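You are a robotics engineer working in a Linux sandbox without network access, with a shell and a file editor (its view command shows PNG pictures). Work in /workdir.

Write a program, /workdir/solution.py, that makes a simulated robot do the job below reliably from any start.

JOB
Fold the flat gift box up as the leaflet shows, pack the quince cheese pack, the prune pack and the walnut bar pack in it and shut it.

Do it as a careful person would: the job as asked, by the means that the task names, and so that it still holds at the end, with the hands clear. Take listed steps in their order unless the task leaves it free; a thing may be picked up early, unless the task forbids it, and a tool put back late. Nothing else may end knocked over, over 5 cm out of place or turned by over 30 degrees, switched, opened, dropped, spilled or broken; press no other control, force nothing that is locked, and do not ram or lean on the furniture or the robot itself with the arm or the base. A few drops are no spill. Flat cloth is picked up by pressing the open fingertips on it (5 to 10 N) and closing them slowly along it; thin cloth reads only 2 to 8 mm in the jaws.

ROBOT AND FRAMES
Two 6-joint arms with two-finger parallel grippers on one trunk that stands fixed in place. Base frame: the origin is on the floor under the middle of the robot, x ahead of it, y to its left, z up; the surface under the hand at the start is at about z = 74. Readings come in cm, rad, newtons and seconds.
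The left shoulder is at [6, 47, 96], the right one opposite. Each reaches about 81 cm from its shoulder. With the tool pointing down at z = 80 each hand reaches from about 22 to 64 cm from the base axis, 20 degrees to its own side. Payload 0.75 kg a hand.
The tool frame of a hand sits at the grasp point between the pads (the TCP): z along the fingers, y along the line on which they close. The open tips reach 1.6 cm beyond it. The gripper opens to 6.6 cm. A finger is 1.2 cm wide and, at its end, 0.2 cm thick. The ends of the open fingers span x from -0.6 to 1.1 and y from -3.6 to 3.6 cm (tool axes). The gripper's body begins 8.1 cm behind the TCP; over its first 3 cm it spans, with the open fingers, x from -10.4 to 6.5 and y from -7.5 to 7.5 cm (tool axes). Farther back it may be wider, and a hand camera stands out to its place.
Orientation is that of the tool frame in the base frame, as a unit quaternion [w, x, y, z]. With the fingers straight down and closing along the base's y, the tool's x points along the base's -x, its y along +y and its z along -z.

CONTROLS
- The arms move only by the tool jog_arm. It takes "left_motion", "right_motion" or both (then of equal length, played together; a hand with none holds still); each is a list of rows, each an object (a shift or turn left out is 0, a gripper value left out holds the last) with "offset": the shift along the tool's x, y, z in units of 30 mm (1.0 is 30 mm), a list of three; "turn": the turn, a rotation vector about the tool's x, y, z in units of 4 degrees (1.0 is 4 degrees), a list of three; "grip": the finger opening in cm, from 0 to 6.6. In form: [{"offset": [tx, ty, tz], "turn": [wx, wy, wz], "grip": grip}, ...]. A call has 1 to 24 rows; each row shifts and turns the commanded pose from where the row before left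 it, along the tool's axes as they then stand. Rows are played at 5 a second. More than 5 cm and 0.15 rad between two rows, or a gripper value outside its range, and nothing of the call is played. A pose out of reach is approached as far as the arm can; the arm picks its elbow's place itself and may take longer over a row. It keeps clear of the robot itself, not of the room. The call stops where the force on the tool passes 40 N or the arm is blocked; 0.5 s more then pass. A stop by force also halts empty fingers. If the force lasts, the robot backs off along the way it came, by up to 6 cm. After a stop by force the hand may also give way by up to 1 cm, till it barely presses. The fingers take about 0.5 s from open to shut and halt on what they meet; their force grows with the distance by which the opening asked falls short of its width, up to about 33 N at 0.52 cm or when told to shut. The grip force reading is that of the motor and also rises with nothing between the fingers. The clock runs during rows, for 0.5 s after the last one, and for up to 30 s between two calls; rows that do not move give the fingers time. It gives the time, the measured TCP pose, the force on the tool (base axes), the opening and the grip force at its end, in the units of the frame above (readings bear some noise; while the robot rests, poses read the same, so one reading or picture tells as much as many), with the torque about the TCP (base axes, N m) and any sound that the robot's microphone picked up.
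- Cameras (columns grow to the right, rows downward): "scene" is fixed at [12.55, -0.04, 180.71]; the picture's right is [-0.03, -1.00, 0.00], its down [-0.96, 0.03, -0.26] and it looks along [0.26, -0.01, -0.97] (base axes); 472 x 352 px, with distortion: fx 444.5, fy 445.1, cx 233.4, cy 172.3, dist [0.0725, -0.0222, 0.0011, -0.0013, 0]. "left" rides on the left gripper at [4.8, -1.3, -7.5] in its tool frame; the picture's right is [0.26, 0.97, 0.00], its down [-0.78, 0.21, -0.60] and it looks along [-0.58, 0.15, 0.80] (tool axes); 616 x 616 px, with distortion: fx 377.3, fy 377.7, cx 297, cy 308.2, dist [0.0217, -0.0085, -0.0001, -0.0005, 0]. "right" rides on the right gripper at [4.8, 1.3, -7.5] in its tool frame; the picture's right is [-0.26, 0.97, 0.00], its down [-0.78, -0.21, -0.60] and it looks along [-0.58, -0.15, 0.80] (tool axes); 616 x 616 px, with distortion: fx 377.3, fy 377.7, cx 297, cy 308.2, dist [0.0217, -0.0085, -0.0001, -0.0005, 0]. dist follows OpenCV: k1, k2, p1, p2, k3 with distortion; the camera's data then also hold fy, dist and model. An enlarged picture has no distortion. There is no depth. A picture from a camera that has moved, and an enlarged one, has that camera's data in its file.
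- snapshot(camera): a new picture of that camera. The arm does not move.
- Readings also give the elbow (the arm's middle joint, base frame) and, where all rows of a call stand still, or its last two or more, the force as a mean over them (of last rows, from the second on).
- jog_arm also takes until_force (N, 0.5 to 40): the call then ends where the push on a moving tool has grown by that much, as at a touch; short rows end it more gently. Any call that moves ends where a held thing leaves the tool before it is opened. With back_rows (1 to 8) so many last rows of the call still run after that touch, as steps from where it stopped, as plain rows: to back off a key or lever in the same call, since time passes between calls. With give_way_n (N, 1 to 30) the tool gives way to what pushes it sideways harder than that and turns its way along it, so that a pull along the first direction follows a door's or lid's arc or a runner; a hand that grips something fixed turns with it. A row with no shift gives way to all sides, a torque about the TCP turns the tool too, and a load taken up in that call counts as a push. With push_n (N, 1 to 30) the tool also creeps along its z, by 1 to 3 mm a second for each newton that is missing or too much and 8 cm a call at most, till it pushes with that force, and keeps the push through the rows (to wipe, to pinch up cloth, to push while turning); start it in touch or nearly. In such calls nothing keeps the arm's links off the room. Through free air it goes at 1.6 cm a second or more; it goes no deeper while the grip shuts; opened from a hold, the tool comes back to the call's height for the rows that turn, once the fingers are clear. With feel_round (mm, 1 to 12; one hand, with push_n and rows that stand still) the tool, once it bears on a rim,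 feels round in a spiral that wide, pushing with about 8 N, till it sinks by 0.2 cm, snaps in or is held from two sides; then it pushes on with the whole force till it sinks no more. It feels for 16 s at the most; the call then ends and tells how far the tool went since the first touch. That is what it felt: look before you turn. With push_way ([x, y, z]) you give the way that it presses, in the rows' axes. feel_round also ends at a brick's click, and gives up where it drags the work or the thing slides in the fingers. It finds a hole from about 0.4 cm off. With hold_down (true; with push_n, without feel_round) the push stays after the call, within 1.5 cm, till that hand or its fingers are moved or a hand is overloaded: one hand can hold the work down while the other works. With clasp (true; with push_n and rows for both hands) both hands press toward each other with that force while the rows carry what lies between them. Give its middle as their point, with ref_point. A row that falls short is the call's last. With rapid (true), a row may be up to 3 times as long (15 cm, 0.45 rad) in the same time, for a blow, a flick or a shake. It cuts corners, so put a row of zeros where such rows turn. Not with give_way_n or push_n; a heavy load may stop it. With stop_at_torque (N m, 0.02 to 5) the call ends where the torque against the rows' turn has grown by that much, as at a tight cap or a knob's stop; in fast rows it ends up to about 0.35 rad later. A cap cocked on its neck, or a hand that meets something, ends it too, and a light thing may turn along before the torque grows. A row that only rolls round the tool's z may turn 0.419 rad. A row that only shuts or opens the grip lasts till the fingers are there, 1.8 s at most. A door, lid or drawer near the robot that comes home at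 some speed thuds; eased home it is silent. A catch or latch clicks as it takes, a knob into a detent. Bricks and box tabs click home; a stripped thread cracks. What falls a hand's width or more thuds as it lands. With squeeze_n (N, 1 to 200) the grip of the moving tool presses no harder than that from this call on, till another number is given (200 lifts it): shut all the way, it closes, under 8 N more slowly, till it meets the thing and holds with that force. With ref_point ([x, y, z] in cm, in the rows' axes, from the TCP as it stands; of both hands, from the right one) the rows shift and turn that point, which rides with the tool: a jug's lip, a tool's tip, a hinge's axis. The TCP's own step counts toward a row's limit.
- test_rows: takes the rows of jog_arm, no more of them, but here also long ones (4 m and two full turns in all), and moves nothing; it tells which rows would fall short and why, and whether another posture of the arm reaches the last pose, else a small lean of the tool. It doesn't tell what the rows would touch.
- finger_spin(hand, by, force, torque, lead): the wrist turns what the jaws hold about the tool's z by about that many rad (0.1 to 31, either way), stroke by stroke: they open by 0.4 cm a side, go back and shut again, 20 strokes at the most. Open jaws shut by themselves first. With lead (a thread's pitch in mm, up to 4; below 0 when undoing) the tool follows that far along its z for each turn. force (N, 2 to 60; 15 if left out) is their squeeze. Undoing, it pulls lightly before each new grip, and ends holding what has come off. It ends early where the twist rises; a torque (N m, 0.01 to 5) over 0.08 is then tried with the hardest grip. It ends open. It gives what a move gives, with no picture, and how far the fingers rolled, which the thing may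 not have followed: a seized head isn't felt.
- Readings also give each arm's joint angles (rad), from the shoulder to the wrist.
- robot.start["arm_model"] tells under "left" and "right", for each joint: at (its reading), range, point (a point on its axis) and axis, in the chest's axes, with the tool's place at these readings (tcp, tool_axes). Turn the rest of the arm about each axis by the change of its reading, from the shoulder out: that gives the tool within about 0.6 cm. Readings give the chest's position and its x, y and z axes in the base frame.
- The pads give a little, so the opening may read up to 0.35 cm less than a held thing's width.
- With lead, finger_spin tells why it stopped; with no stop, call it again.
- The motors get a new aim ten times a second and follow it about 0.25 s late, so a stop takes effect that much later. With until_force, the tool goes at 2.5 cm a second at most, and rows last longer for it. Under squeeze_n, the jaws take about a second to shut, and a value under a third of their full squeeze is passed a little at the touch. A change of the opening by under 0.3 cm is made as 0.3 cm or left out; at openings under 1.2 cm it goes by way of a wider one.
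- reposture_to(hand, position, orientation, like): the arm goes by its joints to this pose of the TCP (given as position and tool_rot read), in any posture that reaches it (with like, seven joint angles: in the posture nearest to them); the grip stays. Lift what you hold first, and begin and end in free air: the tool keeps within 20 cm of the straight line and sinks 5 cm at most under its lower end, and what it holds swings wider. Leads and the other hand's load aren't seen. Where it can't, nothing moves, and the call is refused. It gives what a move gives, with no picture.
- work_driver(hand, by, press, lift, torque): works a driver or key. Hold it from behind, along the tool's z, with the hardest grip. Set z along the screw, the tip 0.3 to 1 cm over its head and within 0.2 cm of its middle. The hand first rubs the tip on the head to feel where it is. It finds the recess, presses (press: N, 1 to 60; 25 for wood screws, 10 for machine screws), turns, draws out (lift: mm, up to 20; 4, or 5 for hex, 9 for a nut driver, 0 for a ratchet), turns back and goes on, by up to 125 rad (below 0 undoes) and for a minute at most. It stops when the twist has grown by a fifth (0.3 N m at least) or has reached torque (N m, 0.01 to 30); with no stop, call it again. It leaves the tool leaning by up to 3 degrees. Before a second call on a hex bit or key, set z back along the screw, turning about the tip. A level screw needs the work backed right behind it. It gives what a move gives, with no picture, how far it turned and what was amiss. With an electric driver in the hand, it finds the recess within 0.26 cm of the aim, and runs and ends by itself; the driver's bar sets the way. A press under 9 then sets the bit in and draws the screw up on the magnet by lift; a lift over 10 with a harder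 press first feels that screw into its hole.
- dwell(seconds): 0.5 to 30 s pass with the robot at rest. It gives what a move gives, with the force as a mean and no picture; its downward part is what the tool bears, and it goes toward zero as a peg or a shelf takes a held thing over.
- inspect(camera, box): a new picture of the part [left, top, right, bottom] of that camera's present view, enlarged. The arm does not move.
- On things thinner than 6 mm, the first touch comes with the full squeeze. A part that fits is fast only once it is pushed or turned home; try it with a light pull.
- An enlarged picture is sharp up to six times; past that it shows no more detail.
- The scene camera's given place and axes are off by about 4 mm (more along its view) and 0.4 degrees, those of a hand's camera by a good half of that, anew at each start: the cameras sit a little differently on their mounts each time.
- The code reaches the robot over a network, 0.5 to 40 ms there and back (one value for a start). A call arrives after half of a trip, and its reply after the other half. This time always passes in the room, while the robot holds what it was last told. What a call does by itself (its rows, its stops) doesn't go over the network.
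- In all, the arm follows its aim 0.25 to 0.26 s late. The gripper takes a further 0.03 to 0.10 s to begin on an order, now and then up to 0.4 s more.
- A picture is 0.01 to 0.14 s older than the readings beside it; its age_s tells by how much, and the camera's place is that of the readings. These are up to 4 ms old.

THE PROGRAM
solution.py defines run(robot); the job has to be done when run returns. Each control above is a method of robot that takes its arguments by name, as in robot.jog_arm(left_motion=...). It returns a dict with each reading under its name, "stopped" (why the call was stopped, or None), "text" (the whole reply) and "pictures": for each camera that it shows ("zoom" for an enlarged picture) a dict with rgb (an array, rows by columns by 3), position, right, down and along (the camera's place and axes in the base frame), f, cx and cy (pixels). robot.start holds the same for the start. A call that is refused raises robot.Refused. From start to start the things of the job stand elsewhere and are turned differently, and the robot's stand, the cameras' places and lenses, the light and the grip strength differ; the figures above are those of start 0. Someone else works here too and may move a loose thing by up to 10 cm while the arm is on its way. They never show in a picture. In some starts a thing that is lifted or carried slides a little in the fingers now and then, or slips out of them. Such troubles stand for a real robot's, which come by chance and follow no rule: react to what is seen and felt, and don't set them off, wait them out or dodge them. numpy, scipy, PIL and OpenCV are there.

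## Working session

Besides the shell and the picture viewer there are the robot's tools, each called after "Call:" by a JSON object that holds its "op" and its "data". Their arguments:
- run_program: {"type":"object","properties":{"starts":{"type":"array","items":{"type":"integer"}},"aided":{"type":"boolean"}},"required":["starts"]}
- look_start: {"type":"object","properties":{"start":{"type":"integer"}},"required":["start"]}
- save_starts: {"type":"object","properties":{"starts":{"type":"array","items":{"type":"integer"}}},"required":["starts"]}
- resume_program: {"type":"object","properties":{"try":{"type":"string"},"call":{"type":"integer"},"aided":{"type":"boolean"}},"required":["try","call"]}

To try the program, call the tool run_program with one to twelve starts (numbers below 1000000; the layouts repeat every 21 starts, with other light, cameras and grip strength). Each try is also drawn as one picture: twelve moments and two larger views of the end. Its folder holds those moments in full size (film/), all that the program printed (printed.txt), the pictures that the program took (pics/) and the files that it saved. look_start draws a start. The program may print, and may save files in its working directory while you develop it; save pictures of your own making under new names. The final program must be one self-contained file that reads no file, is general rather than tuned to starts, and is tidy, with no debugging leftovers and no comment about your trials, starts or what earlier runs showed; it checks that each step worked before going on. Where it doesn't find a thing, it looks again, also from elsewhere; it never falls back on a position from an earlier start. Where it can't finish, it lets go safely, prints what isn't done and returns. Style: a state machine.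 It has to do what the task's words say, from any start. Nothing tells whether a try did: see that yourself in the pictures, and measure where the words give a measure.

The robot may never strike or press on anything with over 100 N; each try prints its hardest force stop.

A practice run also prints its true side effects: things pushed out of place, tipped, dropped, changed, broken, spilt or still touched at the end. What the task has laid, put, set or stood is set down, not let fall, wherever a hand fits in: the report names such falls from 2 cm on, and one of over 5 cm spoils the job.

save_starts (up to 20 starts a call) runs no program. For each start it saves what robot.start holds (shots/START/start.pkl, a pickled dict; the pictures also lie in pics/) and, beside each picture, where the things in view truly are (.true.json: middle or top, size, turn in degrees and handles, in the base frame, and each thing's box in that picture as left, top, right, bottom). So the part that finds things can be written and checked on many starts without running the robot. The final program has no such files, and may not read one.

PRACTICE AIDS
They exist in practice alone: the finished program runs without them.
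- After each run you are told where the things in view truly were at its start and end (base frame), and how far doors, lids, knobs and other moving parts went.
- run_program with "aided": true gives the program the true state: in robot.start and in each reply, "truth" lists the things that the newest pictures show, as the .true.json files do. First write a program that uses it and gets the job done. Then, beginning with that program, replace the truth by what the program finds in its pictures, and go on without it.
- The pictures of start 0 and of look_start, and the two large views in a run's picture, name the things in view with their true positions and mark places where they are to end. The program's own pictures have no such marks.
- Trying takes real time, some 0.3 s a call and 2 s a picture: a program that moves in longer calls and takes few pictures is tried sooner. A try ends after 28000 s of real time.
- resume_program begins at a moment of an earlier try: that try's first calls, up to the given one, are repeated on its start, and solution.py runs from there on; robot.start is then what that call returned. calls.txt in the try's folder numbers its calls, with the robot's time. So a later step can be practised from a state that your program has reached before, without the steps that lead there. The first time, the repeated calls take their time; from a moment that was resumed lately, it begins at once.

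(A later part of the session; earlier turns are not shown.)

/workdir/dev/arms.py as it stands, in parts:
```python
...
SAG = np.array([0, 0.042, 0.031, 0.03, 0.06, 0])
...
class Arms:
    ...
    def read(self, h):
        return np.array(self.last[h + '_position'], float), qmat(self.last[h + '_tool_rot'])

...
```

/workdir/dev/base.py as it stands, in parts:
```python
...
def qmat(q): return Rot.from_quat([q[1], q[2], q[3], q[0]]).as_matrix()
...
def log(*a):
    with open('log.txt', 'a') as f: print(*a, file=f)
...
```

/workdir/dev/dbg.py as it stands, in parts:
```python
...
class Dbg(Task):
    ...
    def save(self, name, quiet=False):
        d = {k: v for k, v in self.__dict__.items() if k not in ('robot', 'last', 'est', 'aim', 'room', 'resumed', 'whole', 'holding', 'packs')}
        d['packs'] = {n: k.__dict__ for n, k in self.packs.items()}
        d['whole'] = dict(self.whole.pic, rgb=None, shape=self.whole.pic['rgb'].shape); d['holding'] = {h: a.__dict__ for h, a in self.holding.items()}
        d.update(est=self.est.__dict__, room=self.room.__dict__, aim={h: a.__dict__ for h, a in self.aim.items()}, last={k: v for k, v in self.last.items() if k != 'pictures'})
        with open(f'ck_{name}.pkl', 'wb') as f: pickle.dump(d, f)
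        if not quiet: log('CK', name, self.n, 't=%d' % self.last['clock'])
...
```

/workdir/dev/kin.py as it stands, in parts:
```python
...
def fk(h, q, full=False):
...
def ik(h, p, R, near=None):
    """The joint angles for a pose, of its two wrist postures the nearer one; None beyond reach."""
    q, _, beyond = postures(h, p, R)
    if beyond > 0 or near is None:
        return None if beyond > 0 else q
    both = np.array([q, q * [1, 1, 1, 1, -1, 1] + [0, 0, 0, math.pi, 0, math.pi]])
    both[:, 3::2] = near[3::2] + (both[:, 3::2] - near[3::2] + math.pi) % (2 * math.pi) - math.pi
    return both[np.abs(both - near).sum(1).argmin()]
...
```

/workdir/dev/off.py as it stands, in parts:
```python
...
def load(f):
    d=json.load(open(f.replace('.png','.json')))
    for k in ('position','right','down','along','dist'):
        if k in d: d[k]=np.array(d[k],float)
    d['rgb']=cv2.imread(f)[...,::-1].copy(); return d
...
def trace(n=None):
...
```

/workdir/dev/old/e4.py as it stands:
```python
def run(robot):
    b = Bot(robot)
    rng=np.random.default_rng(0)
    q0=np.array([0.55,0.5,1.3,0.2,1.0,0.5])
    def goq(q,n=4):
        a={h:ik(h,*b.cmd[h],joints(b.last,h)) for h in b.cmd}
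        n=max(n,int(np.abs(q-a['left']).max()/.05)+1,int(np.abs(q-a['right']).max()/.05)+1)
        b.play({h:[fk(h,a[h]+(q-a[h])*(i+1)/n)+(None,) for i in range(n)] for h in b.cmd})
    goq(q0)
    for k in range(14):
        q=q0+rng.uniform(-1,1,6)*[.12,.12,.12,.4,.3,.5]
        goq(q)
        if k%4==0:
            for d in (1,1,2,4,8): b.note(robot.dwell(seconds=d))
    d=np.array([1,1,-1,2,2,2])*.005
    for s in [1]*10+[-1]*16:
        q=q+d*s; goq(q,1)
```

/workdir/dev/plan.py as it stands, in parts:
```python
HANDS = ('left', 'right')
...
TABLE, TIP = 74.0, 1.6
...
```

```bash
cd /workdir/dev; cat kin.py | head -30; cat > /tmp/st.py <<'E'
exec(open('/workdir/dev/off.py').read())
rows=[]
for d in sorted(glob.glob('/workdir/runs/049_start*')):
    T=trace(d.split('/')[-1]); stopped=False
    for n,sent,r,aim,ctl,x in T:
        if r.get('stopped') and 'force' in r['stopped']: stopped=True
        if ctl=='reposture_to': stopped=False; continue
        if ctl not in('jog_arm','dwell') or stopped or r.get('stopped'): continue
        rows.append((n,d,sent,r,aim,ctl))
out=[]
prev={}
for d in sorted(glob.glob('/workdir/runs/049_start*')):
    T=trace(d.split('/')[-1]); stopped=False
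    for k,(n,sent,r,aim,ctl,x) in enumerate(T[:-1]):
        if r.get('stopped'): stopped=True
        if ctl=='reposture_to': stopped=False; continue
        if ctl not in('jog_arm','dwell') or stopped: continue
        if T[k+1][4]=='jog_arm' and False: continue
        for h in HANDS:
            tl=(np.array(r[h+'_position']),qmat(r[h+'_tool_rot'])); q=ik(h,*tl,np.delete(np.array(r[h+'_joint angles']),2))
            s=T[k+1][1][h]
            if q is None: continue
            qc=ik(h,*s,q)
            if qc is None: continue
            p,R,axes,pts=fk(h,q,True)
            F,M=np.array(r[h+'_force']),np.array(r[h+'_wrist_torque'])
            tau=-(np.cross(axes,p-pts)@F/100+axes@M)
            sag=SAG*(np.cross(axes,p-R[:,2]*10-pts)@[0,0,-0.01])
            out.append(np.r_[qc-q+sag,tau,np.linalg.norm(aim[h][2]),ctl=='dwell',h=='left',int(d.split('start')[1])])
np.save('/tmp/st.npy',np.array(out)); print(len(out))
E
python3 /tmp/st.py; python3 - <<'E'
import numpy as np, cv2
A=np.load('/tmp/st.npy'); S=np.array([80.0, 165.0, 130.0, 22.0, 35.0, 18.0]); ims=[]
for j in range(6):
    im=np.full((330,400,3),255,np.uint8); x,y=A[:,j],A[:,6+j]; mx=np.percentile(np.abs(x),99.7)*1.1; my=np.percentile(np.abs(y),99.7)*1.1
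    cv2.line(im,(0,int(165+165*S[j]*mx/my)),(400,int(165-165*S[j]*mx/my)),(0,200,0),1)
    cv2.line(im,(0,165),(400,165),(200,200,200),1); cv2.line(im,(200,0),(200,330),(200,200,200),1)
    for a,b,f in zip(x,y,A[:,12]): cv2.circle(im,(int(200+200*a/mx),int(165-165*b/my)),1,(0,0,255) if f>3 else (255,120,0),-1)
    cv2.putText(im,f'j{j} x{mx:.3f} y{my:.1f}',(5,15),0,0.5,(0,0,0)); ims.append(im)
    m=A[:,12]>3; print(j,np.polyfit(x[m],y[m],1).round(2),S[j])
cv2.imwrite('/tmp/a.png',np.vstack([np.hstack(ims[:3]),np.hstack(ims[3:])]))
E
```

```text
UPPER, UPPER_BEND, FORE, WRIST = 30.594, 0.1974, 30.0, 19.97
LIMITS = np.array([[-3.054, 3.054], [-1.815, 1.2217], [0.035, 3.106], [-3.054, 3.054], [-1.832, 2.199], [-3.054, 3.054]])
SHOULDER = np.array([6.0, -47.0, 96.0])
MIRROR = {'left': np.diag([1.0, -1.0, 1.0]), 'right': np.eye(3)}
TOOL0 = np.array([[0.0, 0, 1], [0, 1, 0], [-1, 0, 0]])
def Rx(a): c, s = math.cos(a), math.sin(a); return np.array([[1, 0, 0], [0, c, -s], [0, s, c]])
def Ry(a): c, s = math.cos(a), math.sin(a); return np.array([[c, 0, s], [0, 1, 0], [-s, 0, c]])
def Rz(a): c, s = math.cos(a), math.sin(a); return np.array([[c, -s, 0], [s, c, 0], [0, 0, 1]])
def fk(h, q, full=False):
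    M = MIRROR[h]; A = Rz(q[0])
    e = SHOULDER + A @ Ry(q[1] + UPPER_BEND) @ [0, 0, UPPER]
    F = A @ Ry(q[1] + q[2] - math.pi / 2); w = e + F[:, 0] * FORE
    G = F @ Rx(q[3]); H = G @ Ry(q[4]); R = H @ Rx(q[5]) @ TOOL0
    p = w + R[:, 2] * WRIST
    if full:
        s = -1 if h == 'left' else 1
        axes = [s * M @ a for a in (A[:, 2], A[:, 1], A[:, 1], F[:, 0], G[:, 1], H[:, 0])]
        pts = [M @ a for a in (SHOULDER, SHOULDER, e, w, w, w)]
        return M @ p, M @ R @ M, np.array(axes), np.array(pts)
    return M @ p, M @ R @ M
def postures(h, p, R):
    """For one pose or an array of them: the joint angles, the elbow's place, and how far the pose is beyond reach."""
    M = MIRROR[h]
    w = (p - R[..., 2] * WRIST) @ M - SHOULDER
    span = np.linalg.norm(w, axis=-1)
    bend = np.arccos(np.clip((span ** 2 - UPPER ** 2 - FORE ** 2) / (2 * UPPER * FORE), -1, 1))
    swing = np.arctan2(w[..., 1], w[..., 0])
    upper = np.arccos(w[..., 2] / span) - np.arctan2(FORE * np.sin(bend), UPPER + FORE * np.cos(bend))
    F = Rot.from_euler('ZY', np.stack([swing, upper + bend - math.pi / 2], -1).reshape(-1, 2)).as_matrix().reshape(R.shape)
    W = F.swapaxes(-1, -2) @ M @ R @ M @ TOOL0.T
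7920
0 [ 7.674e+01 -7.000e-02] 80.0
1 [2.072e+02 1.100e-01] 165.0
2 [197.73   0.44] 130.0
3 [53.58 -0.07] 22.0
4 [100.5   -0.22] 35.0
5 [10.45 -0.05] 18.0
```

View /tmp/a.png

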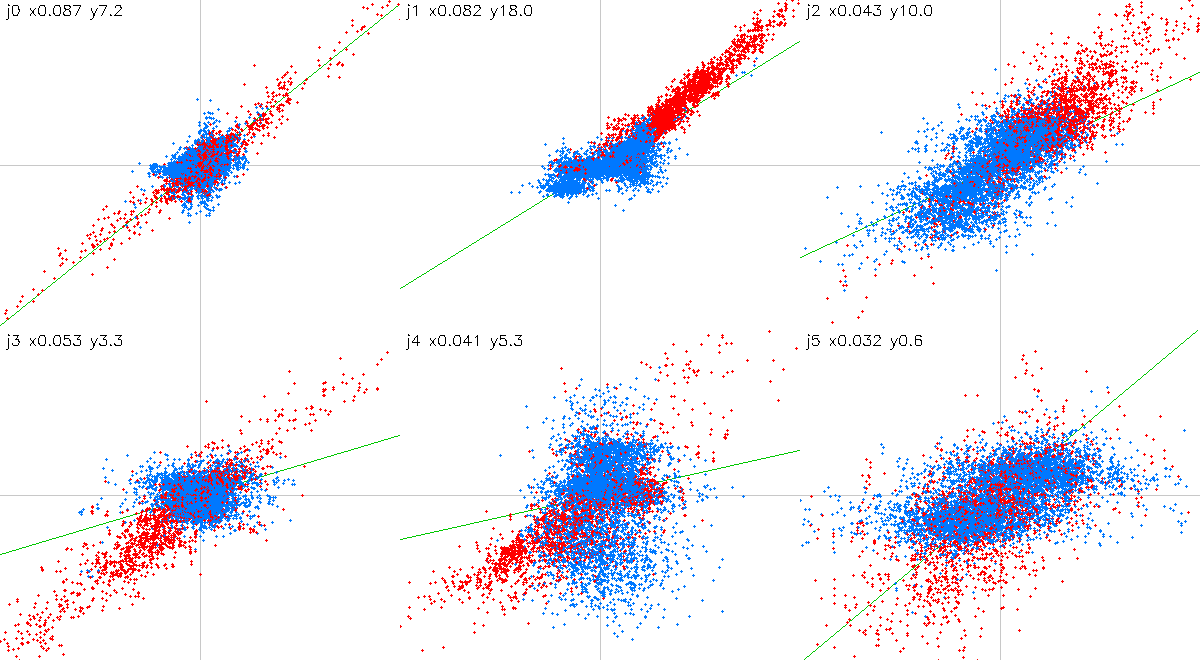

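```bash
cd /workdir/dev; cat > /tmp/st2.py <<'E'
exec(open('/workdir/dev/off.py').read())
import re
S=[]
for d in sorted(glob.glob('/workdir/runs/049_start*')):
    T=trace(d.split('/')[-1]); L=open(d+'/log.txt').read().split('\n'); st=None
    for l in L:
        if l.startswith('=='): st=l.split()[1]
        m=re.match(r'\[(\d+)\] (in|up|down|bear 22|held|seat)',l)
        if not m or st not in('sides','front_up','front_roll','wings_upright'): continue
        n=int(m[1]); _,_,r,aim,ctl,x=T[n]; sent=T[n+1][1]
        for h in HANDS:
            if np.linalg.norm(aim[h][2])<3 or f' {h[0]}:[' not in l: continue
            tl=(np.array(r[h+'_position']),qmat(r[h+'_tool_rot'])); q=ik(h,*tl,np.delete(np.array(r[h+'_joint angles']),2)); qc=ik(h,*sent[h],q)
            p,R,axes,pts=fk(h,q,True); sag=SAG*(np.cross(axes,p-R[:,2]*10-pts)@[0,0,-0.01])
            tip=np.array(eval(re.search(h[0]+r':(\[.*?\])',l)[1])); e=np.array(eval(re.search(h[0]+r':\[.*?\] e=(\[.*?\])',l)[1]))
            if np.linalg.norm(e)>2: continue
            kind='hold' if abs(tip[0])<6 and abs(tip[1])<9 and m[2]!='held' and m[2]!='seat' else 'far' if tip[0]>3 else 'near' if tip[0]<-3 else 'front'
            at=np.array([0,0,TIP]) if kind=='hold' else min([np.array([0,s*r[h+'_gripper_width']/2,TIP]) for s in(1,-1)],key=lambda a:-np.linalg.norm((p+R@a-np.r_[x[:2],0])[:2]))
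            J=np.cross(axes,p+R@at-pts)/100
            S.append((f'{st[:7]} {m[2]} {h} {kind}',qc-q+sag,J,-np.array(r[h+'_force']),aim[h][2]))
pickle.dump(S,open('/tmp/st2.pkl','wb'))
E
python3 /tmp/st2.py; cat > /tmp/st3.py <<'E'
import pickle,numpy as np
from scipy.optimize import least_squares
S=pickle.load(open('/tmp/st2.pkl','rb')); np.set_printoptions(precision=1,suppress=True,linewidth=200)
K0=np.array([80.0, 165.0, 130.0, 22.0, 35.0, 18.0])
for k in sorted({s[0] for s in S}):
    G=[s for s in S if s[0]==k]
    if len(G)<5: continue
    d=np.mean([s[1] for s in G],0); tau=np.mean([s[2]@s[3] for s in G],0); ts=np.mean([s[2]@s[4] for s in G],0)
    print(f'{k:28s}',len(G),'sent',np.mean([s[4] for s in G],0),'read',np.mean([s[3] for s in G],0),'d',d*1000,'tau_read',tau,'tau_sent',ts)
E
python3 /tmp/st3.py
```

```text
front_r seat right front     9 sent [  0.   0. -10.] read [ -1.   -1.3 -17.7] d [-0.3 49.6 21.2 -0.6  5.9 -0.9] tau_read [ 0.   9.3  5.3 -0.   0.3  0. ] tau_sent [ 0.   5.1  2.7 -0.  -0.   0. ]
front_u down right front     13 sent [ 0.   0.  -5.5] read [  4.1   6.4 -19. ] d [ 7.3 28.4  1.5 -2.5 -7.7 -3.1] tau_read [ 0.7  6.5  1.  -0.1 -1.  -0.1] tau_sent [ 0.   2.3  1.2 -0.2 -0.  -0. ]
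front_u in left hold         11 sent [ 0.1 -5.5 -9.8] read [  4.7 -12.6 -25.5] d [ 24.7  39.6   2.1   8.3 -27.4   3.3] tau_read [ 1.9  9.6  1.2  0.4 -2.   0. ] tau_sent [ 1.6  3.8  0.6  0.3 -0.7  0. ]
front_u in right front       11 sent [-0.3 12.2 -2. ] read [ 8.4 23.8 -9.7] d [ 58.7   7.4 -28.6  35.3  -6.6   1.5] tau_read [ 4.7 -0.4 -7.2  2.  -1.9 -0.3] tau_sent [ 3.8 -0.7 -2.8  1.2  0.   0. ]
front_u up right front       11 sent [-0.2  6.6 -5.7] read [ 2.8 11.4 -4.2] d [ 35.5   8.9 -13.2   4.7   0.7   7.1] tau_read [ 2.6  0.2 -2.9  1.  -1.1 -0.1] tau_sent [ 2.1  1.8 -0.3  0.6 -0.2  0. ]
sides bear 22 right hold     84 sent [  0.   0. -11.] read [  4.1   6.5 -24.1] d [  2.1  56.6  17.4 -18.6 -14.8  -5.3] tau_read [ 0.  12.7  5.  -1.1 -1.6 -0. ] tau_sent [ 0.   6.5  3.5 -0.7 -0.4 -0. ]
sides down left far          19 sent [ 0.   0.  -5.5] read [ -2.6   1.4 -12.6] d [ 3.9 33.2 10.4 -1.5 -0.6 -2.9] tau_read [ 0.5  8.1  4.8 -0.2  0.9  0.1] tau_sent [ 0.   3.2  1.7 -0.1  0.1  0. ]
sides down left near         17 sent [ 0.   0.  -5.5] read [  2.7  -2.9 -13.5] d [-7.3 28.2  6.1 -3.3 -5.3  0. ] tau_read [-0.5  5.9  1.9 -0.2 -0.5  0. ] tau_sent [ 0.   2.7  1.4 -0.   0.1 -0. ]
sides held left far          11 sent [-3.1 -0.2 -5.4] read [-11.6   3.4  -2.1] d [34.3 13.3 14.   9.5 18.4  5. ] tau_read [3.1 3.2 4.7 0.6 2.5 0.1] tau_sent [1.2 3.2 2.2 0.2 0.6 0. ]
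sides held left near         16 sent [ 3.2 -0.  -5.6] read [ 8.2 -5.4 -8.5] d [-26.6  21.8   0.1  -9.3  -4.3  -4.2] tau_read [-2.1  2.9 -0.8 -0.7 -1.6  0.1] tau_sent [-1.5  2.7  1.  -0.4 -0.2 -0. ]
sides in left far            16 sent [-12.5  -0.3  -2. ] read [-23.9   5.4   1.8] d [82.1 13.4 23.9 38.8 39.3  0.8] tau_read [6.9 3.8 6.9 1.8 5.  0.2] tau_sent [5.  3.2 3.8 1.3 2.3 0. ]
sides in left near           17 sent [12.3  0.1 -2. ] read [ 19.7 -10.4  -9.9] d [-83.6  12.3 -19.6 -42.5 -26.1   1.3] tau_read [-6.8  1.  -4.6 -2.  -3.3  0.3] tau_sent [-5.6 -0.1 -1.6 -1.7 -0.8 -0. ]
sides in right hold          32 sent [ -0.3   0.  -12.9] read [  1.6   3.  -25.5] d [ -0.2  63.4  26.7 -27.7 -10.7  -7.6] tau_read [-0.2 14.4  6.9 -1.7 -1.   0. ] tau_sent [-0.   7.8  4.3 -1.  -0.3  0. ]
sides up left far            10 sent [-7.  -0.3 -5.2] read [-21.    5.3  -2.2] d [64.2  6.8 23.  18.  14.2  8.3] tau_read [5.5 4.8 7.4 1.3 4.5 0.2] tau_sent [2.7 3.8 3.3 0.6 1.4 0. ]
sides up left near           12 sent [ 7.   0.  -5.2] read [12.5 -3.5  0.2] d [-61.6  -3.1 -14.  -19.4  -3.2  -7.9] tau_read [-4.7 -1.8 -3.5 -1.5 -1.8  0.1] tau_sent [-3.1  2.   0.2 -1.1 -0.5 -0. ]
wings_u held left far        9 sent [-2.4 -0.1 -5.4] read [-6.2  1.1 -0.8] d [17.6 10.8 14.1 -4.   6.8  6.2] tau_read [1.3 1.5 2.6 0.1 1.3 0. ] tau_sent [ 0.7  2.8  2.  -0.1  0.5  0. ]
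wings_u held left near       9 sent [ 1.4 -0.1 -3.2] read [ 7.3 -3.1 -5.2] d [-12.8  14.5  -5.9  -6.7  -0.3  -1.6] tau_read [-1.1  0.5 -2.3 -0.3 -1.4  0. ] tau_sent [-0.4  1.   0.2 -0.1 -0.1 -0. ]
```

```bash
cd /workdir/dev; ls; wc -l *.py; cat mk; cat e1.py; cat e4.py
```

```text
arms.py
base.py
dbg.py
e1.py
e2.py
e3.py
e4.py
job.py
kin.py
l
mk
model.py
off.py
old
plan.py
s
see.py
task.py
tt
v
x.py
   197 arms.py
    39 base.py
    76 dbg.py
     4 e1.py
    47 e2.py
    61 e3.py
    26 e4.py
   997 job.py
    45 kin.py
    37 model.py
    71 off.py
   142 plan.py
   402 see.py
   228 task.py
     9 x.py
  2381 total
#!/usr/bin/env python3
import sys,glob,base64,pickle,py_compile,os
os.chdir('/workdir/dev'); a=sys.argv[1:]
src='\n\n'.join(open(f).read() for f in ['base.py','kin.py','model.py','see.py','plan.py','arms.py','job.py','task.py','dbg.py']+[x for x in a if x.endswith('.py')])
rest=[x for x in a if not x.endswith('.py')]
if rest:
    f=sorted(glob.glob(f'/workdir/runs/{rest[0].zfill(3)}*/ck_{rest[1]}.pkl'))[-1]; raw=open(f,'rb').read()
    src+=f'\nRESUME=({rest[1]!r},{base64.b64encode(raw)!r})\n'; print('resume',f.split('/')[-2],'call',pickle.loads(raw)['n'])
src+='''
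_run=run
def run(robot):
    import traceback
    try: _run(robot)
    except Exception: log(traceback.format_exc()[-700:])
'''
open('../solution.py','w').write(src); py_compile.compile('../solution.py',doraise=True)
def run(robot):
    b = Dbg(robot)
    b.work(re.sub(r'\d+$', '', b.resumed) if b.resumed else 'orient')
    log('END', b.angs(True), 'real=%d' % (time.time() - T0))
class Exp(Dbg):
    def prise(self, h, edge, lean, flip, top, tilt=8, lift=3.5):
        def aim(*args, high=0.0, **kw):
            return self.edge_aim(edge, lean, flip, tilt, *args, high=high + level, **kw)
        def lead(aims):
            self.play({h: aims, g: [self.braced(h, a.force) for a in aims]})
        g, level = OTHER[h], 0.0
        level = self.touch_down(h, aim)
        for push, down, top in ((7, -4, 6), (9, -4, 10), (9, -4, 14), (9, -4, 30)):
            log('T', push, down, top)
            lead([aim(0, 0, down, out=0.7), aim(0, 0, down, out=0.2), aim(0, 3, down), aim(0, 5, down)])
            self.show('in5 ' + self.fine(('far',)), 'both')
            lead([aim(0, push, down)])
            self.show('in ' + self.fine(('far',)), 'both')
            for a in np.arange(2, top + 1, 2 if top < 20 else 4):
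                lead([aim(b, push, lift * min(1, b / 22)) for b in (a - 1, a)])
                self.show(f'a{a} ' + self.fine(('far',)), h)
            self.dwell(10)
            self.show('dwelt ' + self.fine(('far',)), 'both')
            self.go({h: [aim(top * .7, out=0.3), aim(top * .5, out=1.2), aim(0, out=1.0, high=0.5)], g: [self.holding[g]]})
            self.dwell(2)
            self.show('off ' + self.fine(('far',)), 'both')
            self.est.loosen(0.3, 1); self.look([h])
        raise KeyError
def run(robot):
    b = Exp(robot); b.fold_side('far')
```

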